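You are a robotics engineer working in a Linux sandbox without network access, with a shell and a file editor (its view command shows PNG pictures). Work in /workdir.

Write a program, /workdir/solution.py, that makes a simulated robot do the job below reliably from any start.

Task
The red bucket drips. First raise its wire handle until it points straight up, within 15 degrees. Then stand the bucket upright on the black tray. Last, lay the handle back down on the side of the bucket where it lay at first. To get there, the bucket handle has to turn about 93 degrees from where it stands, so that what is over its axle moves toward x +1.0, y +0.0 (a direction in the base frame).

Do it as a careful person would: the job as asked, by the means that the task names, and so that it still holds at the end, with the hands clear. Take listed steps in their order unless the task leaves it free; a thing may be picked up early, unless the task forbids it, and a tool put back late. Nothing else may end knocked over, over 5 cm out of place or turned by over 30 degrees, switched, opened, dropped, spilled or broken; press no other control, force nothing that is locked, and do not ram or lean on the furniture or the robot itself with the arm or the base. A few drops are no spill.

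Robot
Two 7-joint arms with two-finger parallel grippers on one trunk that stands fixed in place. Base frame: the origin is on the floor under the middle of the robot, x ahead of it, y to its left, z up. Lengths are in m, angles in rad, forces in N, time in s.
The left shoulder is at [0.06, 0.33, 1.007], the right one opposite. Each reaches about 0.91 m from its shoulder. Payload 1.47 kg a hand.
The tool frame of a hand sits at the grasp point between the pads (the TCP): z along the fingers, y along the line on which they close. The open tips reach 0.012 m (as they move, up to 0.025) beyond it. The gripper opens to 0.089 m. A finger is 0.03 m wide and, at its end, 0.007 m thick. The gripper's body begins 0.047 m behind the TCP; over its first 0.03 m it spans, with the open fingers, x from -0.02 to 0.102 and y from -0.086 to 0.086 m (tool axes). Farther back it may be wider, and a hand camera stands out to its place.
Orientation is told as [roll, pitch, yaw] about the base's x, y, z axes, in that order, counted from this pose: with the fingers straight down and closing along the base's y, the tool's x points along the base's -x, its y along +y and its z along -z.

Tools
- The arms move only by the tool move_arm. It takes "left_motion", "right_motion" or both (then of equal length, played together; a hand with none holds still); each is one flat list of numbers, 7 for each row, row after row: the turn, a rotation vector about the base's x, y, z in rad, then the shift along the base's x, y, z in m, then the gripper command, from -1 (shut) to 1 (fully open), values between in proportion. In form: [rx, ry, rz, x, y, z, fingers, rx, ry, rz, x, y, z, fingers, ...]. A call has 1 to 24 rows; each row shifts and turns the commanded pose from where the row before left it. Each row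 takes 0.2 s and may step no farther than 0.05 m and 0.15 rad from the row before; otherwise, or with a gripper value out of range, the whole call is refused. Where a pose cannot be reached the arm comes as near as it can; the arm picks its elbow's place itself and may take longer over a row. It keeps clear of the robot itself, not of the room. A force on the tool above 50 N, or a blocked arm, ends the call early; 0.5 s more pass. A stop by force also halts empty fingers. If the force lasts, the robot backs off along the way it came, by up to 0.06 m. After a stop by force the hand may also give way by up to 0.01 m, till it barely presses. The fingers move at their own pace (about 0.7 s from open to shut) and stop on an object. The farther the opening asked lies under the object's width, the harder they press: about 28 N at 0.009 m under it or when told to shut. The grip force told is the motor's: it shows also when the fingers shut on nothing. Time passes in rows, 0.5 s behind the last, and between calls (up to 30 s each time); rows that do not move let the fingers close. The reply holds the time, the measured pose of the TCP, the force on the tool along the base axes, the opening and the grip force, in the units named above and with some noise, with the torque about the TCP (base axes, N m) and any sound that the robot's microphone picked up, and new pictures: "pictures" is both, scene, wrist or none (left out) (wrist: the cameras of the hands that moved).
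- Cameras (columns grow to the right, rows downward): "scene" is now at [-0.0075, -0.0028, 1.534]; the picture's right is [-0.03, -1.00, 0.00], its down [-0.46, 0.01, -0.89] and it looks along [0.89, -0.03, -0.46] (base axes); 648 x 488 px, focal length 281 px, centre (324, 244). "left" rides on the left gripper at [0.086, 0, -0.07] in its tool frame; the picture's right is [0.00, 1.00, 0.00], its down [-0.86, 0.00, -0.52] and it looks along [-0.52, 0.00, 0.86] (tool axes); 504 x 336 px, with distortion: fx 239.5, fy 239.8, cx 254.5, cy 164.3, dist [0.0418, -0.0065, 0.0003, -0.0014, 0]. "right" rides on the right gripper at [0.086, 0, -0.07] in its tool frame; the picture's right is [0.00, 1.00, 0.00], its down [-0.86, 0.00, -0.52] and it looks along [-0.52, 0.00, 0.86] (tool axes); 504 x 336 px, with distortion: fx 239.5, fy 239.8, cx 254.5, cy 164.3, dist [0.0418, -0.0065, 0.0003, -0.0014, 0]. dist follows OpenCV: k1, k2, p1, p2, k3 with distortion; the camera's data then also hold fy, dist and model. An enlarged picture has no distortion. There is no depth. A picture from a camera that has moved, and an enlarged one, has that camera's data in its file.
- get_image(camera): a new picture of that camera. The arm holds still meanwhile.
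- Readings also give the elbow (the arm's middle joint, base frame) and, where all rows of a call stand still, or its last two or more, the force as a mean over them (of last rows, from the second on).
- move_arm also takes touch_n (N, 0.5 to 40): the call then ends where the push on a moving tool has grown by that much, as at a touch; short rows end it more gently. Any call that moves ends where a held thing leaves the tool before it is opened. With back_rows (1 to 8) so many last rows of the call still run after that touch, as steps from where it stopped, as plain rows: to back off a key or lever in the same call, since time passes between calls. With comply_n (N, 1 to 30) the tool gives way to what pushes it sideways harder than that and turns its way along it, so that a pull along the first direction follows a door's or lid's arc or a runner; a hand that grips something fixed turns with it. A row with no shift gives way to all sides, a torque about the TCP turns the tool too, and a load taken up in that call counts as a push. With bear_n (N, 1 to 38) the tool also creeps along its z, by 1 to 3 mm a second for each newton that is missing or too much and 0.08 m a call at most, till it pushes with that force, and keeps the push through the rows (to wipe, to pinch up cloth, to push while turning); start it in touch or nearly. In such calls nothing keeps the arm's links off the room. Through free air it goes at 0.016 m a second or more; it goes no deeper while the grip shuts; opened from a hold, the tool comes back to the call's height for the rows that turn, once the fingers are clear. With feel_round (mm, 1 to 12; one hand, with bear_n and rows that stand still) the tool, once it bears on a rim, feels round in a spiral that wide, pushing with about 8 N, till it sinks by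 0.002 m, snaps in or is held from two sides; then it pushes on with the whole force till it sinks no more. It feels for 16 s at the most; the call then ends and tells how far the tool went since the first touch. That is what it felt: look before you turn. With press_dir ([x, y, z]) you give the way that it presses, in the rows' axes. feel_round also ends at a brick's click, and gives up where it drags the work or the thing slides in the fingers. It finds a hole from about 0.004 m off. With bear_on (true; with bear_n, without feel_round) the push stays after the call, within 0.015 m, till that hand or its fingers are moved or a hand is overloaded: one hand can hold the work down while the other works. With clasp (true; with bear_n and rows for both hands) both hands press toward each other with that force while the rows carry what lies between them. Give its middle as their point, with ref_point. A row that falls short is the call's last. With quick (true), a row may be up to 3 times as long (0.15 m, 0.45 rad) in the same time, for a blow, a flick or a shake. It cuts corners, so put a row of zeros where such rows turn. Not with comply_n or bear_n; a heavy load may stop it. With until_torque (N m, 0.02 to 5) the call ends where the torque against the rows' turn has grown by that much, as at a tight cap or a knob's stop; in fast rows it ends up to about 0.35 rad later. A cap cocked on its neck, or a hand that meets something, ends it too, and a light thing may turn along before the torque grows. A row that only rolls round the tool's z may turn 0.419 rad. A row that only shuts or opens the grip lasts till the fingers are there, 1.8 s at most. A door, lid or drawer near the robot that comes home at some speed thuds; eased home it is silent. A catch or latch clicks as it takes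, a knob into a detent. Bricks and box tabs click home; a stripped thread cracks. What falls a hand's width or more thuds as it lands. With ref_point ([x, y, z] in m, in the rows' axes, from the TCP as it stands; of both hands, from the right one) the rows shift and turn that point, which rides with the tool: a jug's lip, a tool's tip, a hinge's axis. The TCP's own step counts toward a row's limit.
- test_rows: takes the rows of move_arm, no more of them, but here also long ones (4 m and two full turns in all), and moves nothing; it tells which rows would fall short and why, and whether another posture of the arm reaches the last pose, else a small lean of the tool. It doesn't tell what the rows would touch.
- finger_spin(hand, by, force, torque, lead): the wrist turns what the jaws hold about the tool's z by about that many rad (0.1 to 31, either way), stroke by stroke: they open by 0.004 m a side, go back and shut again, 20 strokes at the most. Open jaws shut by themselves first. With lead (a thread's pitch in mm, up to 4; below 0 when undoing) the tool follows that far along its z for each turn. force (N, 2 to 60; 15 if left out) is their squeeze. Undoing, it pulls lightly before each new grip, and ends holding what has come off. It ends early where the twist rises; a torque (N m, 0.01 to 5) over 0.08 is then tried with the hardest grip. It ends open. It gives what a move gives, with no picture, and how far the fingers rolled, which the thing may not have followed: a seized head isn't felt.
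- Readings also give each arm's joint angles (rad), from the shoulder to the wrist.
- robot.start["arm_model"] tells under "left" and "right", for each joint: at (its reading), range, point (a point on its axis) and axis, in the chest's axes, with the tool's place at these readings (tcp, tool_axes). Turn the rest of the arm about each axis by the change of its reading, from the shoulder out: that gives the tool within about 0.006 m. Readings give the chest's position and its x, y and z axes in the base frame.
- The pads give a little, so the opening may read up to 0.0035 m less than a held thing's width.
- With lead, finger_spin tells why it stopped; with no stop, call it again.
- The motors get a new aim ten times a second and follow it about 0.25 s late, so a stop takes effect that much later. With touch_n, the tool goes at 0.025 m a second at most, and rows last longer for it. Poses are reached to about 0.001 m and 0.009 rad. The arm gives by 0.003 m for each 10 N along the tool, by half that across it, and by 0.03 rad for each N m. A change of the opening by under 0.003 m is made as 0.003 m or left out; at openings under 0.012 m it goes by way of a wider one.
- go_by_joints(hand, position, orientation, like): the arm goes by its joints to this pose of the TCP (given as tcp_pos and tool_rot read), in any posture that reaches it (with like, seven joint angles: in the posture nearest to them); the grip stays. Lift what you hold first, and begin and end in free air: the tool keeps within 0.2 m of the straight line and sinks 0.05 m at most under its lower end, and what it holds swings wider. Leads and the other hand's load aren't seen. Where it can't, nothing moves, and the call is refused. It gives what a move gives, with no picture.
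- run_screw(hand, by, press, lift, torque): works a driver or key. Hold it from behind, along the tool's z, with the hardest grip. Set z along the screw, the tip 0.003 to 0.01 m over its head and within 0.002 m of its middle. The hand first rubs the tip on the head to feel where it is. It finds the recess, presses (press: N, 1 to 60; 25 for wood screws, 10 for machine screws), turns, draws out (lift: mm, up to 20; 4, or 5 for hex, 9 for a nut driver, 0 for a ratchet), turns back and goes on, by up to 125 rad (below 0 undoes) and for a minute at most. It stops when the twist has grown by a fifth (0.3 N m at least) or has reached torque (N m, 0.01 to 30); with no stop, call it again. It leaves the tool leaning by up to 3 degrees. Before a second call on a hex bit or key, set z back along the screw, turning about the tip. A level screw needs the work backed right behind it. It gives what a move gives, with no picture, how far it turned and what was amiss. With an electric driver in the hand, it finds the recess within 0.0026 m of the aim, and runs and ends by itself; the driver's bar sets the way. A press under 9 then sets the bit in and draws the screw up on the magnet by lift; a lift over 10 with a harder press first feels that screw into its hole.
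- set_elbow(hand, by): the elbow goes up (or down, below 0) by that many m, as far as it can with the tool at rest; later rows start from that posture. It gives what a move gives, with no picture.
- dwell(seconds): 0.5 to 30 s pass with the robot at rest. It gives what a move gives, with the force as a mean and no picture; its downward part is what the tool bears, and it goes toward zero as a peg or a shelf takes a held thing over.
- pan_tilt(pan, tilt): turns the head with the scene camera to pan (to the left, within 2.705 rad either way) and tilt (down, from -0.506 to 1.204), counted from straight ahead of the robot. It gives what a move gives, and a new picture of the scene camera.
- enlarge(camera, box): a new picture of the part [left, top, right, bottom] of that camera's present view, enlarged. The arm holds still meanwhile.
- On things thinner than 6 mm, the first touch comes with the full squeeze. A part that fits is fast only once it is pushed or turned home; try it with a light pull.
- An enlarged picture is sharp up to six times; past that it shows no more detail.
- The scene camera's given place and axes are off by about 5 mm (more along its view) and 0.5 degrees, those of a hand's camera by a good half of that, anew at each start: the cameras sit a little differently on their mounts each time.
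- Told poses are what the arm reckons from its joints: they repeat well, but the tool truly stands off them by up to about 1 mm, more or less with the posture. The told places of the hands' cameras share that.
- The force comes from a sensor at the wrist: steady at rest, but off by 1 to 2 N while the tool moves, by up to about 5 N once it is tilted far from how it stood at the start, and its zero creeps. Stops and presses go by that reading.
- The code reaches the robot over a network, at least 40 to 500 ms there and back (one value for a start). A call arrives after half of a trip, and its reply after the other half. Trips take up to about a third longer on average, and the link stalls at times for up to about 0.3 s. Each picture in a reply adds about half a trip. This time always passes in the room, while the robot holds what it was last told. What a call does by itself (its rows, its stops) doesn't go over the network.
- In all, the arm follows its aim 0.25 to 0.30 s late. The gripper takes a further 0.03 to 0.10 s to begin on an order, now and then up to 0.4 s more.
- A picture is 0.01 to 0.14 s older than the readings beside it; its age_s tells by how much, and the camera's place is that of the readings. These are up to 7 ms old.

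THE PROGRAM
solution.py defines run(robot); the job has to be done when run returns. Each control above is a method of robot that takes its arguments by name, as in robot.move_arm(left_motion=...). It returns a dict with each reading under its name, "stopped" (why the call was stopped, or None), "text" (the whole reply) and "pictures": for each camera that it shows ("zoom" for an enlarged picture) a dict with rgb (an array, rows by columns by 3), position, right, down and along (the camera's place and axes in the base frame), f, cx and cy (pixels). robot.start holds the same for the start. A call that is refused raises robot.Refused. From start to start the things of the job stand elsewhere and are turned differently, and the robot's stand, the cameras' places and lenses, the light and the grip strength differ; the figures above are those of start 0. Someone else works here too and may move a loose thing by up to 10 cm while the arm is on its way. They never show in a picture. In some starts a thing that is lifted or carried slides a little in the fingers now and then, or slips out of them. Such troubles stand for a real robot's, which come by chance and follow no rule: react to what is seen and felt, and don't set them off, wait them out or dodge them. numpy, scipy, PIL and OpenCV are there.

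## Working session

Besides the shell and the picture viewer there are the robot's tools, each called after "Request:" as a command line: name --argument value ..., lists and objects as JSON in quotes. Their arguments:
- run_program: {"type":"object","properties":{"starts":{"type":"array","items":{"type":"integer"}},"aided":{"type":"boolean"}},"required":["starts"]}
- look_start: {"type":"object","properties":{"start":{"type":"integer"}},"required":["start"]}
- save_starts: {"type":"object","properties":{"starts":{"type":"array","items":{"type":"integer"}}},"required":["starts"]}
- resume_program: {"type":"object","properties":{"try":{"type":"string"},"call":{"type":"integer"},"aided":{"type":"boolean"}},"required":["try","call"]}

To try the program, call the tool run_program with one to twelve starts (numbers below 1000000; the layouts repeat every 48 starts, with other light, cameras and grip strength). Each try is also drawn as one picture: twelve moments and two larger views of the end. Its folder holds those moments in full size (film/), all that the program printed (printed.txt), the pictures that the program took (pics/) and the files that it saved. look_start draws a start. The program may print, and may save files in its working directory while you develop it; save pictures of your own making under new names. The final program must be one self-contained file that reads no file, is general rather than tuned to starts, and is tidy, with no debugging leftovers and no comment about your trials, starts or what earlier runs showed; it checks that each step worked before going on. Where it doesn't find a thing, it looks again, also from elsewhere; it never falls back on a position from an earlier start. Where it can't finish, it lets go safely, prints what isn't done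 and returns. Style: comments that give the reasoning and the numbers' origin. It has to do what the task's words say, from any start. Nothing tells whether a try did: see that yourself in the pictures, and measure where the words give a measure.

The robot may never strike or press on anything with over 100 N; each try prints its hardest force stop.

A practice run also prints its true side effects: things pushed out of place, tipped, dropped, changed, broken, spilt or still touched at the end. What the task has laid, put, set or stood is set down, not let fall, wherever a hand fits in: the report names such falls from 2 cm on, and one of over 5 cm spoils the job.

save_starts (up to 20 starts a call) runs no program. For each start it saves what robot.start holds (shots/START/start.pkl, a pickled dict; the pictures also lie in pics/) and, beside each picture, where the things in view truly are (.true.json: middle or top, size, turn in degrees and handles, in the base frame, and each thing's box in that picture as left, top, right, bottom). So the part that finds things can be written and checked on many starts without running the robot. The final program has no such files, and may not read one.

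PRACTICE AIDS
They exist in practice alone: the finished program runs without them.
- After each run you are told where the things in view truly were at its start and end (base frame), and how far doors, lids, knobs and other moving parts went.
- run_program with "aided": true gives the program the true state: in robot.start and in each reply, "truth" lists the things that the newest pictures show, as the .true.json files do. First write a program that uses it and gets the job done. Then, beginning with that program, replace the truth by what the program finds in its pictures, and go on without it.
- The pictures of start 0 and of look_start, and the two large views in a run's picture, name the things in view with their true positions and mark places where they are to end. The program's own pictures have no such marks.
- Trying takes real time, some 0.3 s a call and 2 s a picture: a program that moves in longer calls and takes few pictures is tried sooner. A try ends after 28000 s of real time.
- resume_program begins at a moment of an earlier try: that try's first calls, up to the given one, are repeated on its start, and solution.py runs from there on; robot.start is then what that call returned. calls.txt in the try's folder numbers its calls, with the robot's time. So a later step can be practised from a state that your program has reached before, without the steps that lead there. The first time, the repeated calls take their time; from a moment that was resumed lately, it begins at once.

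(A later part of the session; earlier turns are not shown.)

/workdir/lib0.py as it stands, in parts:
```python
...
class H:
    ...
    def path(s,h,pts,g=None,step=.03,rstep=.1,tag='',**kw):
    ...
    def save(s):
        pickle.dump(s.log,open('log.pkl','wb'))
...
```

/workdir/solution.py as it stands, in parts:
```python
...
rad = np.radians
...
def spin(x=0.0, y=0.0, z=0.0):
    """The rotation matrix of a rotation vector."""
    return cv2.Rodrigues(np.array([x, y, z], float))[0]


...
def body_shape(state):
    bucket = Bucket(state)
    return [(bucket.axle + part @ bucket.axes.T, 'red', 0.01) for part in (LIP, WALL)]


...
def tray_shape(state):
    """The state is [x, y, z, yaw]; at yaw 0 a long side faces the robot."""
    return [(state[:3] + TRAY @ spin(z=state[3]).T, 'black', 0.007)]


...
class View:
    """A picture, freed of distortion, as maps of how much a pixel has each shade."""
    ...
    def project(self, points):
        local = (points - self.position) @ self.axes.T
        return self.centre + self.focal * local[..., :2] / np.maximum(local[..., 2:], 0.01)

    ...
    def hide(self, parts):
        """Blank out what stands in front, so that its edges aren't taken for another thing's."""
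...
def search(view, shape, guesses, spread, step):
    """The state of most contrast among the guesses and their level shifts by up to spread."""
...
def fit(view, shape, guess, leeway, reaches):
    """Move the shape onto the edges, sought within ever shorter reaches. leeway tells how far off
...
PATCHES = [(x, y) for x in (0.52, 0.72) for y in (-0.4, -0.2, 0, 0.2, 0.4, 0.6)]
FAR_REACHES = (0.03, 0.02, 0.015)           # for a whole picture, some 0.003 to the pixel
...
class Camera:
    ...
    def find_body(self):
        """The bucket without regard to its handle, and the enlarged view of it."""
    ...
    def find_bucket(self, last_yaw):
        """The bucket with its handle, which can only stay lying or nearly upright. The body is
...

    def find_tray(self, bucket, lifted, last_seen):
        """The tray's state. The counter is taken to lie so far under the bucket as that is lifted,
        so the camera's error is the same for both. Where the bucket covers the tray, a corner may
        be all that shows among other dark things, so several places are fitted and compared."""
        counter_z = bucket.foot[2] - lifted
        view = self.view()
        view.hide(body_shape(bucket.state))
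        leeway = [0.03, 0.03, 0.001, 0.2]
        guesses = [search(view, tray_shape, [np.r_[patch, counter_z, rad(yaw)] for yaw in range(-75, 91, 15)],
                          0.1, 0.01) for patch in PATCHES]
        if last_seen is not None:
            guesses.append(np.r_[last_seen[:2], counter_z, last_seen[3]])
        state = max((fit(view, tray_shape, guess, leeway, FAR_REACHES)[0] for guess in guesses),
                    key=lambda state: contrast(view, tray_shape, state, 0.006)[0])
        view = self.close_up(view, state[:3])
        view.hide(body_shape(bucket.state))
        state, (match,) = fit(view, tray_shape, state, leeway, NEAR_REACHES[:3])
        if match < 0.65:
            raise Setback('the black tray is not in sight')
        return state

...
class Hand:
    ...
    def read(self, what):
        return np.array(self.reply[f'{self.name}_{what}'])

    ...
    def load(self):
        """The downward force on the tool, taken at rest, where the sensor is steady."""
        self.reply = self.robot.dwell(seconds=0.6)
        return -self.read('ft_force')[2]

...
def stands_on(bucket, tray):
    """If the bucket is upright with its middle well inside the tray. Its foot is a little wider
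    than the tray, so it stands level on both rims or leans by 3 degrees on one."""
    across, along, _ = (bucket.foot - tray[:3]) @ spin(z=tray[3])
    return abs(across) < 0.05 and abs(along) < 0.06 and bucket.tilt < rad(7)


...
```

```bash
cd /workdir; cat > /tmp/replay3021.py <<'EOF'
import json, numpy as np, cv2, sys
from PIL import Image
sys.path.insert(0,'/workdir')
import solution as S
D='/workdir/runs/034_start3021/pics/'
def pic(n):
    j=json.load(open(D+n+'.json'))
    p={k:(np.array(v) if isinstance(v,list) else v) for k,v in j.items()}
    p['rgb']=np.array(Image.open(D+n+'.png').convert('RGB'))
    return p
print(json.load(open(D+'092_scene.json')))
class R:
    def __init__(s,names): s.n=list(names)
    def get_image(s,camera): return {'pictures':{camera:pic(s.n.pop(0))}}
    def enlarge(s,camera,box): return {'pictures':{'zoom':pic(s.n.pop(0))}}
def seq(a): return ['%03d_scene'%a,'%03d_zoom'%(a+1),'%03d_scene'%(a+2),'%03d_zoom'%(a+3)]
tray=None; ims=[]
for a,l,full in [(13,0,1),(40,0,1),(56,S.LIFT,0),(62,S.LIFT,0),(68,S.LIFT,0),(92,S.TRAY_HEIGHT,0),(104,0,1),(117,S.LIFT,0),(123,S.LIFT,0),(129,S.LIFT,0),(135,S.LIFT,0),(158,S.TRAY_HEIGHT,0),(180,S.TRAY_HEIGHT,1)]:
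    c=S.Camera(R(seq(a)),'scene')
    b=c.find_bucket(0.0) if full else c.find_body()[0]
    tray=c.find_tray(b,l,tray)
    print(a,'foot',b.foot.round(3),'tilt',round(np.degrees(b.tilt),1),'tray',tray[:3].round(3),round(np.degrees(tray[3])),'rel',((b.foot-tray[:3])@S.spin(z=tray[3])).round(3),S.stands_on(b,tray))
    p=pic(seq(a)[3]); v=S.View(p); im=p['rgb'].copy()
    for pts,_,_ in S.tray_shape(tray)+S.body_shape(b.state):
        cv2.polylines(im,[cv2.convexHull(v.project(pts).round().astype(np.int32))],True,(0,255,0),1)
    im=cv2.resize(im,(400,300)); cv2.putText(im,str(a),(5,20),0,0.7,(255,255,0),2); ims.append(im)
ims=ims[1:]
Image.fromarray(np.vstack([np.hstack(ims[i:i+4]) for i in range(0,12,4)])).save('/workdir/replay3021.png')
EOF
python3 /tmp/replay3021.py
```

```text
{'position': [-0.0094, 0.0047, 1.5275], 'right': [0.0515, -0.9987, 0.0], 'down': [-0.5212, -0.0268, -0.853], 'along': [0.8519, 0.0439, -0.5219], 'f': 282.1, 'cx': 324.0, 'cy': 244.0, 'age_s': 0.018}
13 foot [ 0.641 -0.151  0.947] tilt 0.2 tray [0.639 0.227 0.946] 7 rel [-0.044 -0.376  0.001] False
40 foot [ 0.642 -0.151  0.947] tilt 0.6 tray [0.639 0.227 0.947] 7 rel [-0.043 -0.376  0.001] False
56 foot [0.607 0.2   0.974] tilt 0.5 tray [0.666 0.263 0.949] 97 rel [-0.056  0.066  0.025] False
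62 foot [0.642 0.254 0.974] tilt 1.3 tray [0.636 0.227 0.949] 7 rel [0.009 0.026 0.025] True
68 foot [0.64  0.201 0.974] tilt 0.6 tray [0.637 0.226 0.949] 7 rel [-0.    -0.025  0.025] True
92 foot [0.637 0.199 0.961] tilt 0.7 tray [0.669 0.265 0.947] -83 rel [ 0.062 -0.039  0.014] False
104 foot [0.638 0.199 0.961] tilt 0.5 tray [0.656 0.256 0.961] -83 rel [ 0.054 -0.024  0.   ] False
117 foot [0.606 0.255 0.973] tilt 0.2 tray [0.637 0.227 0.948] 7 rel [-0.028  0.031  0.025] True
123 foot [0.637 0.201 0.973] tilt 0.2 tray [0.667 0.264 0.949] 97 rel [-0.058  0.037  0.025] False
129 foot [0.646 0.257 0.972] tilt 1.0 tray [0.638 0.227 0.947] 7 rel [0.011 0.028 0.025] True
135 foot [0.64  0.203 0.973] tilt 0.4 tray [0.637 0.226 0.948] 7 rel [-0.    -0.023  0.025] True
158 foot [0.638 0.199 0.961] tilt 0.6 tray [0.639 0.226 0.947] 7 rel [-0.004 -0.027  0.014] True
180 foot [0.638 0.2   0.961] tilt 0.3 tray [0.639 0.226 0.947] 7 rel [-0.004 -0.026  0.014] True
```

View /workdir/replay3021.png

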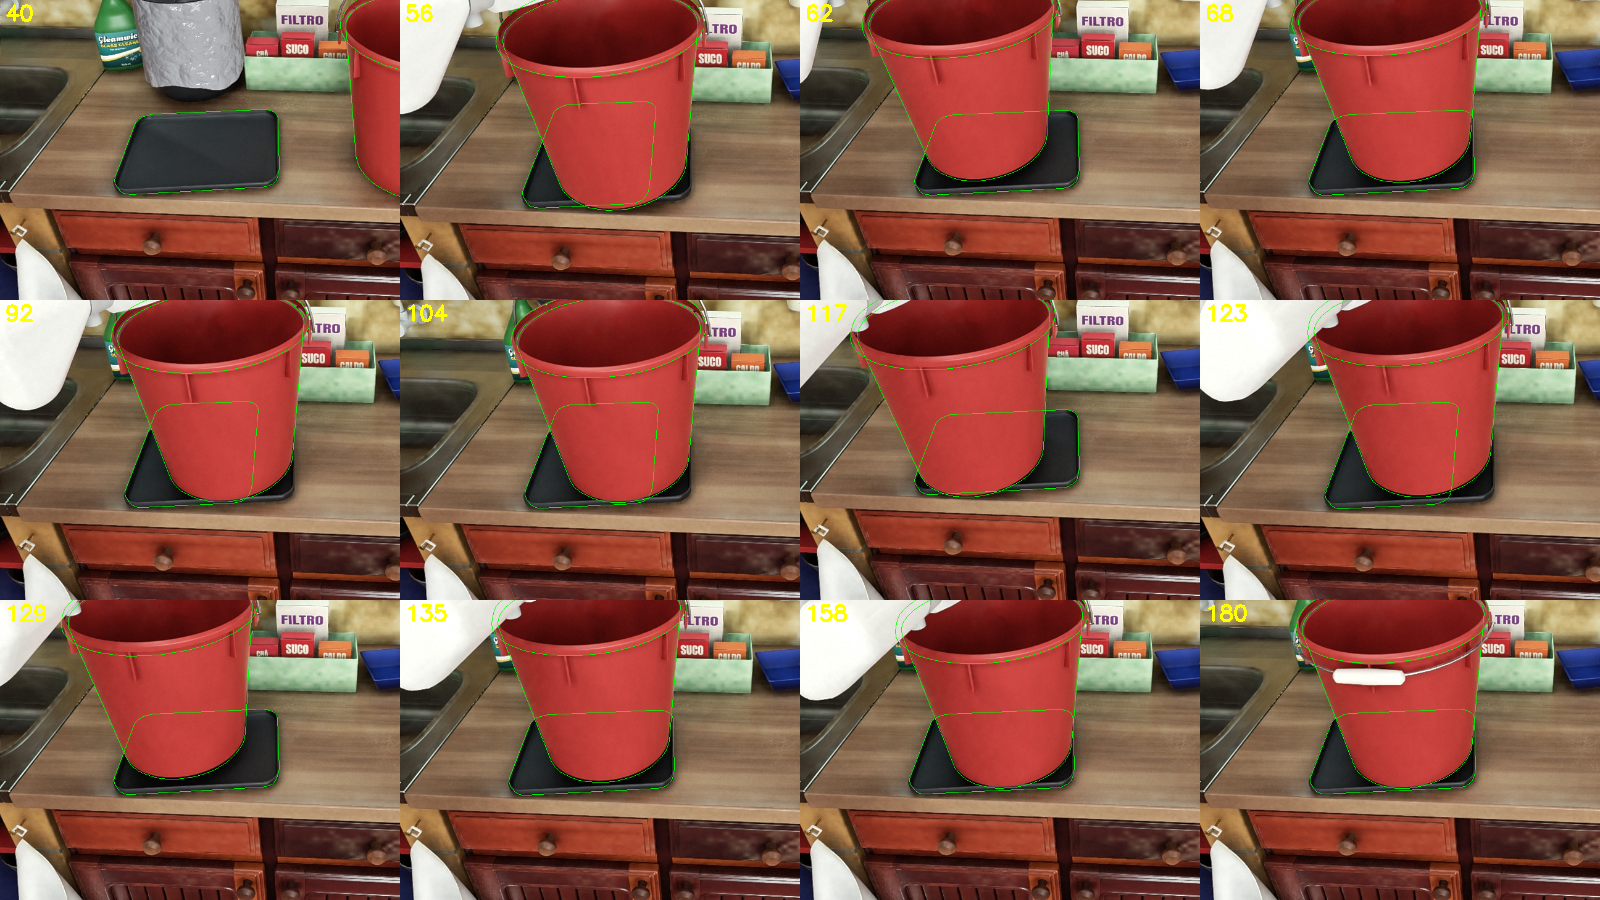

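```bash
cd /workdir; nproc; cp solution.py core_v6.py
python3 - <<'EOF'
s=open('/workdir/core_v6.py').read()
old=s[s.index("    def find_tray(self, bucket, lifted, last_seen):"):s.index("        state = max((fit(view, tray_shape, guess, leeway, FAR_REACHES)")]
new='''    def find_tray(self, bucket, lifted, last_seen):
        """The tray's state. The counter is taken to lie so far under the bucket as that is lifted,
        so the camera's error is the same for both. Where the bucket covers the tray, a corner may
        be all that shows among other dark things, so several places are fitted and compared.
        A corner also fits a tray turned by a right angle, so keep near the yaw last seen."""
        counter_z = bucket.foot[2] - lifted
        view = self.view()
        view.hide(body_shape(bucket.state))
        leeway = [0.03, 0.03, 0.001, 0.2]
        yaws = rad(range(-75, 91, 15)) if last_seen is None else last_seen[3] + rad(range(-30, 31, 15))
        guesses = [search(view, tray_shape, [np.r_[patch, counter_z, yaw] for yaw in yaws], 0.1, 0.01)
                   for patch in PATCHES]
        if last_seen is not None:
            guesses.append(np.r_[last_seen[:2], counter_z, last_seen[3]])
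'''
open('/workdir/core_v7.py','w').write(s.replace(old,new))
EOF
diff core_v6.py core_v7.py
cat > /tmp/replay_all.py <<'EOF'
import json, numpy as np, cv2, sys, glob, os, importlib
from PIL import Image
from multiprocessing import Pool
sys.path.insert(0,'/workdir')
cv2.setNumThreads(1)
def one(args):
    mod,run=args
    S=importlib.import_module(mod)
    D=run+'/pics/'
    def pic(n):
        j=json.load(open(D+n+'.json'))
        p={k:(np.array(v) if isinstance(v,list) else v) for k,v in j.items()}
        p['rgb']=np.array(Image.open(D+n+'.png').convert('RGB'))
        return p
    class R:
        def __init__(s,names): s.n=list(names)
        def get_image(s,camera): return {'pictures':{camera:pic(s.n.pop(0))}}
        def enlarge(s,camera,box): return {'pictures':{'zoom':pic(s.n.pop(0))}}
    names={os.path.basename(f)[:-4] for f in glob.glob(D+'*.png')}
    def seq(a): return ['%03d_scene'%a,'%03d_zoom'%(a+1),'%03d_scene'%(a+2),'%03d_zoom'%(a+3)]
    starts=[a for a in range(1,600) if all(n in names for n in seq(a)) and '%03d_scene'%(a-1) in names]
    tray=None; first=None; z0=None; out=[]
    for a in starts:
        c=S.Camera(R(seq(a)),'scene')
        try:
            b=c.find_body()[0]
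            if z0 is None: z0=b.foot[2]
            l=min((0,S.TRAY_HEIGHT,S.LIFT),key=lambda l:abs(b.foot[2]-z0-l))
            tray=c.find_tray(b,l,tray)
        except S.Setback as e:
            out.append((a,None,str(e))); continue
        if first is None: first=tray
        d=np.linalg.norm((tray-first)[:2]); dy=(np.degrees(tray[3]-first[3])+90)%180-90
        out.append((a,d,dy))
    return run,first,out
if __name__=='__main__':
    runs=sorted(sum([glob.glob('/workdir/runs/'+g) for g in sys.argv[2:]],[]))
    n=bad=0
    with Pool() as P:
        for run,first,out in P.imap(one,[(sys.argv[1],r) for r in runs]):
            w=[o for o in out if o[1] is None or o[1]>0.012 or abs(o[2])>6]
            n+=len(out); bad+=len(w)
            print(os.path.basename(run),None if first is None else (first[:2].round(3),round(np.degrees(first[3]))),len(out),'max d %.3f'%max([o[1] for o in out if o[1] is not None]+[0]),[(o[0],o[2]) if o[1] is None else (o[0],round(o[1],3),round(o[2])) for o in w],flush=True)
    print('looks',n,'bad',bad)
EOF
export OMP_NUM_THREADS=1 OPENBLAS_NUM_THREADS=1
time python3 /tmp/replay_all.py core_v6 '033_*' '034_*'
time python3 /tmp/replay_all.py core_v7 '033_*' '034_*'
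```

```text
2
368c368,369
<         be all that shows among other dark things, so several places are fitted and compared."""
---
>         be all that shows among other dark things, so several places are fitted and compared.
>         A corner also fits a tray turned by a right angle, so keep near the yaw last seen."""
373,374c374,376
<         guesses = [search(view, tray_shape, [np.r_[patch, counter_z, rad(yaw)] for yaw in range(-75, 91, 15)],
<                           0.1, 0.01) for patch in PATCHES]
---
>         yaws = rad(range(-75, 91, 15)) if last_seen is None else last_seen[3] + rad(range(-30, 31, 15))
>         guesses = [search(view, tray_shape, [np.r_[patch, counter_z, yaw] for yaw in yaws], 0.1, 0.01)
>                    for patch in PATCHES]
033_start3000 (array([0.672, 0.256]), 9) 6 max d 0.003 []
033_start3001 (array([0.64 , 0.269]), -3) 6 max d 0.003 []
033_start3002 (array([0.666, 0.357]), -6) 6 max d 0.004 []
033_start3003 (array([0.652, 0.097]), -5) 6 max d 0.001 []
033_start3004 (array([0.654, 0.246]), 0) 6 max d 0.003 []
033_start3005 (array([0.661, 0.21 ]), 0) 6 max d 0.001 []
033_start3006 (array([0.673, 0.19 ]), 3) 6 max d 0.001 []
033_start3007 (array([0.616, 0.334]), 19) 6 max d 0.005 []
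033_start3008 (array([0.678, 0.255]), 4) 6 max d 0.003 []
033_start3009 (array([0.643, 0.202]), -3) 6 max d 0.002 []
033_start3010 (array([0.601, 0.112]), 8) 6 max d 0.001 []
033_start3011 (array([0.678, 0.194]), -12) 6 max d 0.002 []
034_start3012 (array([0.72 , 0.109]), 0) 7 max d 0.002 []
034_start3013 (array([0.566, 0.248]), -2) 6 max d 0.001 []
034_start3017 (array([0.678, 0.179]), 8) 7 max d 0.047 [(56, np.float64(0.047), 89)]
034_start3019 (array([0.67 , 0.281]), 3) 6 max d 0.006 []
034_start3021 (array([0.638, 0.227]), 7) 13 max d 0.049 [(56, np.float64(0.046), 90), (92, np.float64(0.049), 90), (104, np.float64(0.049), 90), (123, np.float64(0.047), 90)]
034_start3024 (array([0.657, 0.163]), 1) 6 max d 0.002 []
034_start3026 (array([0.666, 0.266]), -16) 6 max d 0.006 []
034_start3028 (array([0.648, 0.259]), 11) 6 max d 0.003 []
034_start3034 (array([0.525, 0.154]), -7) 6 max d 0.001 []
034_start3041 (array([0.598, 0.317]), 2) 6 max d 0.002 []
034_start3043 (array([0.654, 0.172]), 0) 6 max d 0.002 []
034_start3044 (array([0.638, 0.313]), -6) 6 max d 0.003 []
looks 153 bad 5
033_start3000 (array([0.672, 0.256]), 9) 6 max d 0.003 []
033_start3001 (array([0.64 , 0.269]), -3) 6 max d 0.003 []
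033_start3002 (array([0.666, 0.357]), -6) 6 max d 0.004 []
033_start3003 (array([0.652, 0.097]), -5) 6 max d 0.001 []
033_start3004 (array([0.654, 0.246]), 0) 6 max d 0.003 []
033_start3005 (array([0.661, 0.21 ]), 0) 6 max d 0.001 []
033_start3006 (array([0.673, 0.19 ]), 3) 6 max d 0.001 []
033_start3007 (array([0.616, 0.334]), 19) 6 max d 0.005 []
033_start3008 (array([0.678, 0.255]), 4) 6 max d 0.003 []
033_start3009 (array([0.643, 0.202]), -3) 6 max d 0.002 []
033_start3010 (array([0.601, 0.112]), 8) 6 max d 0.001 []
033_start3011 (array([0.678, 0.194]), -12) 6 max d 0.002 []
034_start3012 (array([0.72 , 0.109]), 0) 7 max d 0.002 []
034_start3013 (array([0.566, 0.248]), -2) 6 max d 0.001 []
034_start3017 (array([0.678, 0.179]), 8) 7 max d 0.001 []
034_start3019 (array([0.67 , 0.281]), 3) 6 max d 0.006 []
034_start3021 (array([0.638, 0.227]), 7) 13 max d 0.002 []
034_start3024 (array([0.657, 0.163]), 1) 6 max d 0.002 []
034_start3026 (array([0.666, 0.266]), -16) 6 max d 0.006 []
034_start3028 (array([0.648, 0.259]), 11) 6 max d 0.003 []
034_start3034 (array([0.525, 0.154]), -7) 6 max d 0.001 []
034_start3041 (array([0.598, 0.317]), 2) 6 max d 0.002 []
034_start3043 (array([0.654, 0.172]), 0) 6 max d 0.002 []
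034_start3044 (array([0.638, 0.313]), -6) 6 max d 0.003 []
looks 153 bad 0
real	1m38.186s
user	2m41.587s
sys	0m2.744s

real	1m2.525s
user	1m50.933s
sys	0m1.690s
```

```bash
cd /workdir; export OMP_NUM_THREADS=1 OPENBLAS_NUM_THREADS=1; ls runs | cut -c1-3 | uniq -c | tr '\n' ' '; echo; time python3 /tmp/replay_all.py core_v7 '01[5-9]_*' '02*' '03[0-2]_*' 2>&1 | cut -c1-260
```

```text
      1 004       1 005       1 006       1 007       1 008       1 009       2 010       8 011       1 012       1 013       1 014       1 015       3 016       6 017       8 018       8 019       1 020       5 021       2 022       1 023       7 024       4 025       4 026       1 027       3 028       1 029       1 030       1 031       3 032      12 033      12 034 
015_start2 None 0 max d 0.000 []
016_start10 (array([0.527, 0.158]), -7) 9 max d 0.005 []
016_start20 (array([0.627, 0.314]), -6) 6 max d 0.005 []
016_start36 (array([0.712, 0.117]), 0) 5 max d 0.003 []
017_start106 (array([0.534, 0.158]), -7) 6 max d 0.002 []
017_start113 (array([0.595, 0.326]), 2) 6 max d 0.006 []
017_start116 (array([0.643, 0.297]), -7) 6 max d 0.004 []
017_start122 (array([0.687, 0.358]), -6) 6 max d 0.003 []
017_start127 (array([0.615, 0.324]), 20) 6 max d 0.006 []
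017_start132 (array([0.716, 0.115]), 0) 6 max d 0.002 []
018_start109 (array([0.652, 0.123]), -8) 6 max d 0.001 []
018_start119 (array([0.629, 0.211]), 5) 9 max d 0.002 []
018_start133 (array([0.584, 0.247]), -3) 6 max d 0.003 []
018_start139 (array([0.673, 0.279]), 2) 6 max d 0.004 []
018_start143 (array([0.594, 0.137]), -3) 6 max d 0.003 []
018_start164 (array([0.635, 0.308]), -6) 6 max d 0.003 []
018_start96 (array([0.664, 0.161]), 0) 10 max d 0.004 []
018_start98 (array([0.668, 0.274]), -16) 6 max d 0.002 []
019_start1001 (array([0.686, 0.184]), 7) 6 max d 0.001 []
019_start1002 (array([0.657, 0.208]), 4) 5 max d 0.003 []
019_start1003 (array([0.672, 0.29 ]), 2) 6 max d 0.006 []
019_start1004 (array([0.656, 0.16 ]), 2) 4 max d 0.003 []
019_start1005 (array([0.633, 0.226]), 7) 6 max d 0.001 []
019_start1006 (array([0.609, 0.216]), 9) 6 max d 0.005 []
019_start1011 (array([0.617, 0.238]), -5) 6 max d 0.004 []
019_start1012 (array([0.653, 0.248]), 12) 6 max d 0.006 []
020_start1004 None 0 max d 0.000 []
021_start1004 (array([0.656, 0.16 ]), 2) 6 max d 0.003 []
021_start1011 (array([0.617, 0.238]), -5) 6 max d 0.002 []
021_start1018 (array([0.522, 0.163]), -7) 6 max d 0.001 []
021_start1028 (array([0.625, 0.309]), -6) 6 max d 0.002 []
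021_start1044 (array([0.716, 0.116]), 0) 6 max d 0.001 []
022_start2004 (array([0.719, 0.112]), 0) 5 max d 0.007 []
022_start2028 (array([0.642, 0.18 ]), 2) 7 max d 0.007 []
023_start2004 None 0 max d 0.000 []
024_start2004 (array([0.719, 0.112]), 0) 7 max d 0.002 []
024_start2021 (array([0.616, 0.163]), -10) 7 max d 0.001 []
024_start2023 (array([0.608, 0.194]), -5) 6 max d 0.003 []
024_start2024 (array([0.619, 0.18 ]), 9) 13 max d 0.003 []
024_start2025 (array([0.654, 0.148]), 2) 11 max d 0.001 []
024_start2028 (array([0.642, 0.18 ]), 2) 8 max d 0.008 []
024_start2029 (array([0.652, 0.121]), -9) 6 max d 0.002 []
025_start2024 (array([0.619, 0.18 ]), 9) 7 max d 0.003 []
025_start2025 (array([0.654, 0.148]), 2) 6 max d 0.014 [(83, np.float64(0.014), 0)]
025_start2026 (array([0.517, 0.151]), -7) 4 max d 0.004 []
025_start2030 (array([0.594, 0.228]), 8) 7 max d 0.002 []
026_start2025 (array([0.654, 0.148]), 2) 7 max d 0.002 []
026_start2028 (array([0.642, 0.18 ]), 2) 8 max d 0.008 []
026_start2031 (array([0.599, 0.13 ]), 3) 7 max d 0.005 []
026_start2032 (array([0.616, 0.267]), -12) 7 max d 0.004 []
027_start2032 None 0 max d 0.000 []
028_start2026 (array([0.517, 0.151]), -7) 7 max d 0.003 []
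028_start2032 (array([0.616, 0.267]), -12) 7 max d 0.002 []
028_start2033 (array([0.586, 0.324]), 3) 7 max d 0.001 []
029_start2032 None 0 max d 0.000 []
030_start2032 (array([0.604, 0.264]), -12) 5 max d 0.004 []
031_start2032 (array([0.604, 0.264]), -12) 2 max d 0.000 []
032_start2026 (array([0.517, 0.151]), -7) 6 max d 0.003 []
032_start2032 (array([0.616, 0.267]), -12) 7 max d 0.003 []
032_start2034 (array([0.597, 0.218]), 6) 6 max d 0.006 []
looks 356 bad 1
real	2m39.666s
user	4m14.426s
sys	0m6.701s
```

```bash
cd /workdir; cp core_v7.py solution.py; cp core_v7.py core.py; python3 -c "import solution"; md5sum solution.py
```

```text
aad4dc619a6cf4cfee2c21afa65085ca  solution.py
```

Request:
run_program --starts '[4020,4021,4022,4023,4024,4025,4026,4027,4028,4029,4030,4031]'

```text
start 4020: the program ran to its end; ended at 132 s after 94 calls; force stops 0; side effects: none; picture: runs/035_start4020/film.png
truly, at the start (base frame, m): bucket handle middle [0.554, -0.199, 1.186], turned to 93.0 degrees (shut 93.0, open -93.0); bucket middle [0.687, -0.204, 1.08], turned -92.0 degrees; serving tray middle [0.709, 0.115, 0.955], turned -90.0 degrees; igniter button middle [0.545, -0.362, 0.887], slid to -0.0 (shut 0.0, open 0.004); flowered tea towel loop middle [0.551, 0.47, 0.868], turned -90.0 degrees
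truly, at the end (base frame, m): bucket handle middle [0.578, 0.117, 1.2], turned to 93.0 degrees (shut 93.0, open -93.0); bucket middle [0.711, 0.111, 1.094], turned -92.0 degrees; serving tray middle [0.709, 0.115, 0.955], turned -90.0 degrees
truly, parts that move: bucket handle turns from 93 (shut) to -93 (open) degrees: 93 at the start, 1.6 to 93 on the way, 93 at the end; igniter button slides from 0 (shut) to 4 (open) mm: -0 at the start, -0 to -0 on the way, -0 at the end; fifth wall cupboard door turns from 0 (shut) to 100 (open) degrees: 0 at the start, 0 to 0 on the way, 0 at the end; right counter drawer slides from 0 (shut) to 328 (open) mm: 0 at the start, 0 to 0 on the way, 0 at the end; salt box lid turns from 0 (shut) to 85 (open) degrees: -0 at the start, -0 to -0 on the way, -0 at the end; counter bin lid turns from 0 (shut) to 80 (open) degrees: -0 at the start, -0 to -0 on the way, -0 at the end; fourth wall cupboard door turns from 0 (shut) to 100 (open) degrees: 0 at the start, 0 to 0 on the way, 0 at the end; left counter drawer slides from 0 (shut) to 328 (open) mm: 0 at the start, 0 to 0 on the way, 0 at the end
The handle is at 93 degrees; the bucket leans by 0 and is off the tray.
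The handle is at 2 degrees; the bucket leans by 1 and is off the tray.
The bucket stands on the tray.
The handle is at 93 degrees; the bucket leans by 0 and is on the tray.
Done.

start 4021: the program ran to its end; ended at 115 s after 91 calls; force stops 0; side effects: none; picture: runs/035_start4021/film.png
truly, at the start (base frame, m): bucket handle middle [0.447, -0.1, 1.186], turned to 93.0 degrees (shut 93.0, open -93.0); bucket middle [0.58, -0.1, 1.08], turned -90.0 degrees; serving tray middle [0.585, 0.251, 0.955], turned -92.0 degrees; igniter button middle [0.445, -0.262, 0.887], slid to -0.0 (shut 0.0, open 0.004); butter dish middle [0.625, -0.415, 0.989], turned -65.0 degrees; bicycle tea towel middle [0.594, -0.44, 0.961], its own corners [[0.437, -0.262, 0.869], [0.437, -0.619, 0.867], [0.803, -0.615, 0.977], [0.805, -0.259, 0.977]], 85% lying open; counter bin lid middle [0.757, 0.345, 1.238], turned to -0.0 degrees (shut 0.0, open 80.0); cooker lid middle [0.675, -0.446, 0.974], turned to -0.0 degrees (shut 0.0, open 91.0)
truly, at the end (base frame, m): bucket handle middle [0.451, 0.235, 1.2], turned to 93.0 degrees (shut 93.0, open -93.0); bucket middle [0.583, 0.235, 1.094], turned -90.0 degrees; serving tray middle [0.585, 0.251, 0.955], turned -92.0 degrees; fourth wall cupboard door middle [0.675, 0.345, 1.592], turned to 0.0 degrees (shut 0.0, open 100.0); counter bin lid middle [0.757, 0.345, 1.238], turned to -0.0 degrees (shut 0.0, open 80.0)
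truly, parts that move: bucket handle turns from 93 (shut) to -93 (open) degrees: 93 at the start, 1.8 to 93 on the way, 93 at the end; igniter button slides from 0 (shut) to 4 (open) mm: -0 at the start, -0 to -0 on the way, -0 at the end; counter bin lid turns from 0 (shut) to 80 (open) degrees: -0 at the start, -0 to -0 on the way, -0 at the end; cooker lid turns from 0 (shut) to 91 (open) degrees: -0 at the start, -0 to -0 on the way, -0 at the end; fourth wall cupboard door turns from 0 (shut) to 100 (open) degrees: 0 at the start, 0 to 0 on the way, 0 at the end; fifth wall cupboard door turns from 0 (shut) to 100 (open) degrees: 0 at the start, 0 to 0 on the way, 0 at the end; right counter drawer slides from 0 (shut) to 328 (open) mm: 0 at the start, 0 to 0 on the way, 0 at the end; salt box lid turns from 0 (shut) to 85 (open) degrees: -0 at the start, -0 to -0 on the way, -0 at the end
The handle is at 93 degrees; the bucket leans by 0 and is off the tray.
The handle is at 2 degrees; the bucket leans by 1 and is off the tray.
The bucket stands on the tray.
The handle is at 93 degrees; the bucket leans by 1 and is on the tray.
Done.

start 4022: the program ran to its end; ended at 143 s after 93 calls; force stops 0; side effects: none; picture: runs/035_start4022/film.png
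truly, at the start (base frame, m): bucket handle middle [0.497, -0.1, 1.186], turned to 93.0 degrees (shut 93.0, open -93.0); bucket middle [0.63, -0.1, 1.08], turned -90.0 degrees; serving tray middle [0.601, 0.27, 0.955], turned 84.0 degrees; bicycle tea towel middle [0.644, -0.44, 0.961], its own corners [[0.487, -0.262, 0.869], [0.487, -0.619, 0.867], [0.853, -0.615, 0.977], [0.855, -0.259, 0.977]], 85% lying open; butter dish middle [0.675, -0.415, 0.989], turned -65.0 degrees
truly, at the end (base frame, m): bucket handle middle [0.47, 0.271, 1.2], turned to 93.0 degrees (shut 93.0, open -93.0); bucket middle [0.603, 0.271, 1.094], turned -90.0 degrees; serving tray middle [0.601, 0.27, 0.955], turned 84.0 degrees; fourth wall cupboard door middle [0.725, 0.345, 1.592], turned to 0.0 degrees (shut 0.0, open 100.0); counter bin lid middle [0.807, 0.345, 1.238], turned to -0.0 degrees (shut 0.0, open 80.0)
truly, parts that move: bucket handle turns from 93 (shut) to -93 (open) degrees: 93 at the start, 2 to 93 on the way, 93 at the end; fourth wall cupboard door turns from 0 (shut) to 100 (open) degrees: 0 at the start, 0 to 0 on the way, 0 at the end; counter bin lid turns from 0 (shut) to 80 (open) degrees: -0 at the start, -0 to -0 on the way, -0 at the end; fifth wall cupboard door turns from 0 (shut) to 100 (open) degrees: 0 at the start, 0 to 0 on the way, 0 at the end; igniter button slides from 0 (shut) to 4 (open) mm: -0 at the start, -0 to -0 on the way, -0 at the end; right counter drawer slides from 0 (shut) to 328 (open) mm: 0 at the start, 0 to 0 on the way, 0 at the end; salt box lid turns from 0 (shut) to 85 (open) degrees: -0 at the start, -0 to -0 on the way, -0 at the end; left counter drawer slides from 0 (shut) to 328 (open) mm: 0 at the start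, 0 to 0 on the way, 0 at the end
The handle is at 93 degrees; the bucket leans by 0 and is off the tray.
The handle is at 3 degrees; the bucket leans by 1 and is off the tray.
The bucket stands on the tray.
The handle is at 93 degrees; the bucket leans by 0 and is on the tray.
Done.

start 4023: the program ran to its end; ended at 133 s after 96 calls; force stops 0; side effects: none; picture: runs/035_start4023/film.png
truly, at the start (base frame, m): bucket handle middle [0.547, -0.15, 1.186], turned to 93.0 degrees (shut 93.0, open -93.0); bucket middle [0.68, -0.15, 1.08], turned -90.0 degrees; serving tray middle [0.653, 0.209, 0.955], turned 75.0 degrees; igniter button middle [0.545, -0.312, 0.887], slid to -0.0 (shut 0.0, open 0.004)
truly, at the end (base frame, m): bucket handle middle [0.522, 0.212, 1.2], turned to 93.0 degrees (shut 93.0, open -93.0); bucket middle [0.655, 0.212, 1.094], turned -90.0 degrees; serving tray middle [0.653, 0.209, 0.955], turned 75.0 degrees
truly, parts that move: bucket handle turns from 93 (shut) to -93 (open) degrees: 93 at the start, 1.2 to 93 on the way, 93 at the end; igniter button slides from 0 (shut) to 4 (open) mm: -0 at the start, -0 to -0 on the way, -0 at the end; fifth wall cupboard door turns from 0 (shut) to 100 (open) degrees: 0 at the start, 0 to 0 on the way, 0 at the end; right counter drawer slides from 0 (shut) to 328 (open) mm: 0 at the start, 0 to 0 on the way, 0 at the end; salt box lid turns from 0 (shut) to 85 (open) degrees: -0 at the start, -0 to -0 on the way, -0 at the end; counter bin lid turns from 0 (shut) to 80 (open) degrees: -0 at the start, -0 to -0 on the way, -0 at the end; fourth wall cupboard door turns from 0 (shut) to 100 (open) degrees: 0 at the start, 0 to 0 on the way, 0 at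 the end; left counter drawer slides from 0 (shut) to 328 (open) mm: 0 at the start, 0 to 0 on the way, 0 at the end
The handle is at 93 degrees; the bucket leans by 0 and is off the tray.
The handle is at 3 degrees; the bucket leans by 1 and is off the tray.
The bucket stands on the tray.
The handle is at 93 degrees; the bucket leans by 0 and is on the tray.
Done.

start 4024: the program ran to its end; ended at 113 s after 94 calls; force stops 0; side effects: none; picture: runs/035_start4024/film.png
truly, at the start (base frame, m): bucket handle middle [0.497, -0.2, 1.186], turned to 93.0 degrees (shut 93.0, open -93.0); bucket middle [0.63, -0.2, 1.08], turned -90.0 degrees; serving tray middle [0.602, 0.158, 0.955], turned -85.0 degrees; igniter button middle [0.495, -0.362, 0.887], slid to -0.0 (shut 0.0, open 0.004); flowered tea towel loop middle [0.501, 0.47, 0.868], turned -90.0 degrees
truly, at the end (base frame, m): bucket handle middle [0.467, 0.159, 1.2], turned to 93.0 degrees (shut 93.0, open -93.0); bucket middle [0.599, 0.158, 1.094], turned -90.0 degrees; serving tray middle [0.602, 0.158, 0.955], turned -85.0 degrees; fourth wall cupboard door middle [0.725, 0.245, 1.592], turned to 0.0 degrees (shut 0.0, open 100.0)
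truly, parts that move: bucket handle turns from 93 (shut) to -93 (open) degrees: 93 at the start, 0.5 to 93 on the way, 93 at the end; igniter button slides from 0 (shut) to 4 (open) mm: -0 at the start, -0 to -0 on the way, -0 at the end; fourth wall cupboard door turns from 0 (shut) to 100 (open) degrees: 0 at the start, 0 to 0 on the way, 0 at the end; fifth wall cupboard door turns from 0 (shut) to 100 (open) degrees: 0 at the start, 0 to 0 on the way, 0 at the end; right counter drawer slides from 0 (shut) to 328 (open) mm: 0 at the start, 0 to 0 on the way, 0 at the end; salt box lid turns from 0 (shut) to 85 (open) degrees: -0 at the start, -0 to -0 on the way, -0 at the end; counter bin lid turns from 0 (shut) to 80 (open) degrees: -0 at the start, -0 to -0 on the way, -0 at the end
The handle is at 93 degrees; the bucket leans by 1 and is off the tray.
The handle is at 2 degrees; the bucket leans by 1 and is off the tray.
The bucket stands on the tray.
The handle is at 93 degrees; the bucket leans by 1 and is on the tray.
Done.

start 4025: the program ran to its end; ended at 144 s after 108 calls; force stops 0; side effects: none; picture: runs/035_start4025/film.png
truly, at the start (base frame, m): bucket handle middle [0.547, -0.2, 1.186], turned to 93.0 degrees (shut 93.0, open -93.0); bucket middle [0.68, -0.2, 1.08], turned -90.0 degrees; serving tray middle [0.677, 0.177, 0.955], turned -83.0 degrees; igniter button middle [0.545, -0.362, 0.887], slid to -0.0 (shut 0.0, open 0.004); flowered tea towel loop middle [0.551, 0.47, 0.868], turned -90.0 degrees
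truly, at the end (base frame, m): bucket handle middle [0.531, 0.176, 1.203], turned to 93.0 degrees (shut 93.0, open -93.0); bucket middle [0.657, 0.176, 1.09], turned -89.0 degrees; serving tray middle [0.677, 0.176, 0.955], turned -83.0 degrees
truly, parts that move: bucket handle turns from 93 (shut) to -93 (open) degrees: 93 at the start, 1.7 to 93 on the way, 93 at the end; igniter button slides from 0 (shut) to 4 (open) mm: -0 at the start, -0 to -0 on the way, -0 at the end; fifth wall cupboard door turns from 0 (shut) to 100 (open) degrees: 0 at the start, 0 to 0 on the way, 0 at the end; right counter drawer slides from 0 (shut) to 328 (open) mm: 0 at the start, 0 to 0 on the way, 0 at the end; salt box lid turns from 0 (shut) to 85 (open) degrees: -0 at the start, -0 to -0 on the way, -0 at the end; counter bin lid turns from 0 (shut) to 80 (open) degrees: -0 at the start, -0 to -0 on the way, -0 at the end; fourth wall cupboard door turns from 0 (shut) to 100 (open) degrees: 0 at the start, 0 to 0 on the way, 0 at the end; left counter drawer slides from 0 (shut) to 328 (open) mm: 0 at the start, 0 to 0 on the way, 0 at the end
The handle is at 93 degrees; the bucket leans by 0 and is off the tray.
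The handle is at 3 degrees; the bucket leans by 0 and is off the tray.
The bucket stands on the tray.
The handle is at 93 degrees; the bucket leans by 3 and is on the tray.
Done.

start 4026: the program ran to its end; ended at 127 s after 97 calls; force stops 0; side effects: none; picture: runs/035_start4026/film.png
truly, at the start (base frame, m): bucket handle middle [0.547, -0.2, 1.186], turned to 93.0 degrees (shut 93.0, open -93.0); bucket middle [0.68, -0.2, 1.08], turned -90.0 degrees; serving tray middle [0.646, 0.204, 0.955], turned -86.0 degrees; igniter button middle [0.545, -0.362, 0.887], slid to -0.0 (shut 0.0, open 0.004); flowered tea towel loop middle [0.551, 0.47, 0.868], turned -90.0 degrees
truly, at the end (base frame, m): bucket handle middle [0.513, 0.207, 1.2], turned to 93.0 degrees (shut 93.0, open -93.0); bucket middle [0.646, 0.207, 1.094], turned -90.0 degrees; serving tray middle [0.646, 0.204, 0.955], turned -86.0 degrees
truly, parts that move: bucket handle turns from 93 (shut) to -93 (open) degrees: 93 at the start, 1.1 to 93 on the way, 93 at the end; igniter button slides from 0 (shut) to 4 (open) mm: -0 at the start, -0 to -0 on the way, -0 at the end; fifth wall cupboard door turns from 0 (shut) to 100 (open) degrees: 0 at the start, 0 to 0 on the way, 0 at the end; right counter drawer slides from 0 (shut) to 328 (open) mm: 0 at the start, 0 to 0 on the way, 0 at the end; salt box lid turns from 0 (shut) to 85 (open) degrees: -0 at the start, -0 to -0 on the way, -0 at the end; counter bin lid turns from 0 (shut) to 80 (open) degrees: -0 at the start, -0 to -0 on the way, -0 at the end; fourth wall cupboard door turns from 0 (shut) to 100 (open) degrees: 0 at the start, 0 to 0 on the way, 0 at the end; left counter drawer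 slides from 0 (shut) to 328 (open) mm: 0 at the start, 0 to 0 on the way, 0 at the end
The handle is at 93 degrees; the bucket leans by 0 and is off the tray.
The handle is at 2 degrees; the bucket leans by 1 and is off the tray.
The bucket stands on the tray.
The handle is at 93 degrees; the bucket leans by 0 and is on the tray.
Done.

start 4027: the program ran to its end; ended at 166 s after 97 calls; force stops 0; side effects: none; picture: runs/035_start4027/film.png
truly, at the start (base frame, m): bucket handle middle [0.547, -0.15, 1.186], turned to 93.0 degrees (shut 93.0, open -93.0); bucket middle [0.68, -0.15, 1.08], turned -90.0 degrees; serving tray middle [0.668, 0.279, 0.955], turned -88.0 degrees; igniter button middle [0.545, -0.312, 0.887], slid to -0.0 (shut 0.0, open 0.004)
truly, at the end (base frame, m): bucket handle middle [0.522, 0.284, 1.203], turned to 93.0 degrees (shut 93.0, open -93.0); bucket middle [0.648, 0.285, 1.09], turned -89.0 degrees; serving tray middle [0.668, 0.279, 0.955], turned -88.0 degrees
truly, parts that move: bucket handle turns from 93 (shut) to -93 (open) degrees: 93 at the start, 2 to 93 on the way, 93 at the end; igniter button slides from 0 (shut) to 4 (open) mm: -0 at the start, -0 to -0 on the way, -0 at the end; fifth wall cupboard door turns from 0 (shut) to 100 (open) degrees: 0 at the start, 0 to 0 on the way, 0 at the end; right counter drawer slides from 0 (shut) to 328 (open) mm: 0 at the start, 0 to 0 on the way, 0 at the end; salt box lid turns from 0 (shut) to 85 (open) degrees: -0 at the start, -0 to -0 on the way, -0 at the end; counter bin lid turns from 0 (shut) to 80 (open) degrees: -0 at the start, -0 to -0 on the way, -0 at the end; fourth wall cupboard door turns from 0 (shut) to 100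 (open) degrees: 0 at the start, 0 to 0 on the way, 0 at the end; left counter drawer slides from 0 (shut) to 328 (open) mm: 0 at the start, 0 to 0 on the way, 0 at the end
The handle is at 93 degrees; the bucket leans by 1 and is off the tray.
The handle is at 2 degrees; the bucket leans by 1 and is off the tray.
The bucket stands on the tray.
The handle is at 93 degrees; the bucket leans by 4 and is on the tray.
Done.

start 4028: the program ran to its end; ended at 143 s after 94 calls; force stops 0; side effects: none; picture: runs/035_start4028/film.png
truly, at the start (base frame, m): bucket handle middle [0.547, -0.15, 1.186], turned to 93.0 degrees (shut 93.0, open -93.0); bucket middle [0.68, -0.15, 1.08], turned -90.0 degrees; serving tray middle [0.661, 0.157, 0.955], turned -87.0 degrees; igniter button middle [0.545, -0.312, 0.887], slid to -0.0 (shut 0.0, open 0.004)
truly, at the end (base frame, m): bucket handle middle [0.527, 0.159, 1.2], turned to 93.0 degrees (shut 93.0, open -93.0); bucket middle [0.66, 0.158, 1.094], turned -90.0 degrees; serving tray middle [0.661, 0.157, 0.955], turned -87.0 degrees
truly, parts that move: bucket handle turns from 93 (shut) to -93 (open) degrees: 93 at the start, -2.5 to 93 on the way, 93 at the end; igniter button slides from 0 (shut) to 4 (open) mm: -0 at the start, -0 to -0 on the way, -0 at the end; fifth wall cupboard door turns from 0 (shut) to 100 (open) degrees: 0 at the start, 0 to 0 on the way, 0 at the end; right counter drawer slides from 0 (shut) to 328 (open) mm: 0 at the start, 0 to 0 on the way, 0 at the end; salt box lid turns from 0 (shut) to 85 (open) degrees: -0 at the start, -0 to -0 on the way, -0 at the end; counter bin lid turns from 0 (shut) to 80 (open) degrees: -0 at the start, -0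 to -0 on the way, -0 at the end; fourth wall cupboard door turns from 0 (shut) to 100 (open) degrees: 0 at the start, 0 to 0 on the way, 0 at the end
The handle is at 93 degrees; the bucket leans by 0 and is off the tray.
The handle is at 3 degrees; the bucket leans by 1 and is off the tray.
The bucket stands on the tray.
The handle is at 93 degrees; the bucket leans by 1 and is on the tray.
Done.

start 4029: the program ran to its end; ended at 135 s after 96 calls; force stops 0; side effects: none; picture: runs/035_start4029/film.png
truly, at the start (base frame, m): bucket handle middle [0.497, -0.15, 1.186], turned to 93.0 degrees (shut 93.0, open -93.0); bucket middle [0.63, -0.15, 1.08], turned -90.0 degrees; serving tray middle [0.627, 0.227, 0.955], turned 97.0 degrees; igniter button middle [0.495, -0.312, 0.887], slid to -0.0 (shut 0.0, open 0.004); flowered tea towel loop middle [0.501, 0.52, 0.868], turned -90.0 degrees; bicycle tea towel middle [0.644, -0.49, 0.961], its own corners [[0.487, -0.312, 0.869], [0.487, -0.669, 0.867], [0.853, -0.665, 0.977], [0.855, -0.309, 0.977]], 85% lying open; butter dish middle [0.675, -0.465, 0.989], turned -65.0 degrees
truly, at the end (base frame, m): bucket handle middle [0.494, 0.203, 1.2], turned to 93.0 degrees (shut 93.0, open -93.0); bucket middle [0.626, 0.203, 1.094], turned -90.0 degrees; serving tray middle [0.627, 0.227, 0.955], turned 97.0 degrees; fourth wall cupboard door middle [0.725, 0.295, 1.592], turned to 0.0 degrees (shut 0.0, open 100.0)
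truly, parts that move: bucket handle turns from 93 (shut) to -93 (open) degrees: 93 at the start, 0.9 to 93 on the way, 93 at the end; igniter button slides from 0 (shut) to 4 (open) mm: -0 at the start, -0 to -0 on the way, -0 at the end; fourth wall cupboard door turns from 0 (shut) to 100 (open) degrees: 0 at the start, 0 to 0 on the way, 0 at the end; fifth wall cupboard door turns from 0 (shut) to 100 (open) degrees: 0 at the start, 0 to 0 on the way, 0 at the end; right counter drawer slides from 0 (shut) to 328 (open) mm: 0 at the start, 0 to 0 on the way, 0 at the end; salt box lid turns from 0 (shut) to 85 (open) degrees: -0 at the start, -0 to -0 on the way, -0 at the end; counter bin lid turns from 0 (shut) to 80 (open) degrees: -0 at the start, -0 to -0 on the way, -0 at the end; left counter drawer slides from 0 (shut) to 328 (open) mm: 0 at the start, 0 to 0 on the way, 0 at the end
The handle is at 93 degrees; the bucket leans by 0 and is off the tray.
The handle is at 2 degrees; the bucket leans by 1 and is off the tray.
The bucket stands on the tray.
The handle is at 93 degrees; the bucket leans by 0 and is on the tray.
Done.

start 4030: the program ran to its end; ended at 161 s after 97 calls; force stops 0; side effects: none; picture: runs/035_start4030/film.png
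truly, at the start (base frame, m): bucket handle middle [0.497, -0.2, 1.186], turned to 93.0 degrees (shut 93.0, open -93.0); bucket middle [0.63, -0.2, 1.08], turned -90.0 degrees; serving tray middle [0.618, 0.216, 0.955], turned -82.0 degrees; igniter button middle [0.495, -0.362, 0.887], slid to -0.0 (shut 0.0, open 0.004); flowered tea towel loop middle [0.501, 0.47, 0.868], turned -90.0 degrees
truly, at the end (base frame, m): bucket handle middle [0.469, 0.215, 1.203], turned to 93.0 degrees (shut 93.0, open -93.0); bucket middle [0.596, 0.215, 1.09], turned -90.0 degrees; serving tray middle [0.618, 0.215, 0.955], turned -82.0 degrees; fourth wall cupboard door middle [0.725, 0.245, 1.592], turned to 0.0 degrees (shut 0.0, open 100.0)
truly, parts that move: bucket handle turns from 93 (shut) to -93 (open) degrees: 93 at the start, 1.8 to 93 on the way, 93 at the end; igniter button slides from 0 (shut) to 4 (open) mm: -0 at the start, -0 to -0 on the way, -0 at the end; fourth wall cupboard door turns from 0 (shut) to 100 (open) degrees: 0 at the start, 0 to 0 on the way, 0 at the end; fifth wall cupboard door turns from 0 (shut) to 100 (open) degrees: 0 at the start, 0 to 0 on the way, 0 at the end; right counter drawer slides from 0 (shut) to 328 (open) mm: 0 at the start, 0 to 0 on the way, 0 at the end; salt box lid turns from 0 (shut) to 85 (open) degrees: -0 at the start, -0 to -0 on the way, -0 at the end; counter bin lid turns from 0 (shut) to 80 (open) degrees: -0 at the start, -0 to -0 on the way, -0 at the end; left counter drawer slides from 0 (shut) to 328 (open) mm: 0 at the start, 0 to 0 on the way, 0 at the end
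The handle is at 93 degrees; the bucket leans by 0 and is off the tray.
The handle is at 2 degrees; the bucket leans by 1 and is off the tray.
The bucket stands on the tray.
The handle is at 93 degrees; the bucket leans by 3 and is on the tray.
Done.

start 4031: the program ran to its end; ended at 141 s after 94 calls; force stops 0; side effects: none; picture: runs/035_start4031/film.png
truly, at the start (base frame, m): bucket handle middle [0.497, -0.2, 1.186], turned to 93.0 degrees (shut 93.0, open -93.0); bucket middle [0.63, -0.2, 1.08], turned -90.0 degrees; serving tray middle [0.592, 0.132, 0.955], turned 87.0 degrees; igniter button middle [0.495, -0.362, 0.887], slid to -0.0 (shut 0.0, open 0.004); flowered tea towel loop middle [0.501, 0.47, 0.868], turned -90.0 degrees
truly, at the end (base frame, m): bucket handle middle [0.457, 0.133, 1.2], turned to 93.0 degrees (shut 93.0, open -93.0); bucket middle [0.59, 0.133, 1.094], turned -90.0 degrees; serving tray middle [0.592, 0.132, 0.955], turned 87.0 degrees; fourth wall cupboard door middle [0.725, 0.245, 1.592], turned to 0.0 degrees (shut 0.0, open 100.0)
truly, parts that move: bucket handle turns from 93 (shut) to -93 (open) degrees: 93 at the start, 1.5 to 93 on the way, 93 at the end; igniter button slides from 0 (shut) to 4 (open) mm: -0 at the start, -0 to -0 on the way, -0 at the end; fourth wall cupboard door turns from 0 (shut) to 100 (open) degrees: 0 at the start, 0 to 0 on the way, 0 at the end; fifth wall cupboard door turns from 0 (shut) to 100 (open) degrees: 0 at the start, 0 to 0 on the way, 0 at the end; right counter drawer slides from 0 (shut) to 328 (open) mm: 0 at the start, 0 to 0 on the way, 0 at the end; salt box lid turns from 0 (shut) to 85 (open) degrees: -0 at the start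, -0 to -0 on the way, -0 at the end; counter bin lid turns from 0 (shut) to 80 (open) degrees: -0 at the start, -0 to -0 on the way, -0 at the end
The handle is at 93 degrees; the bucket leans by 0 and is off the tray.
The handle is at 2 degrees; the bucket leans by 1 and is off the tray.
The bucket stands on the tray.
The handle is at 93 degrees; the bucket leans by 0 and is on the tray.
Done.
```

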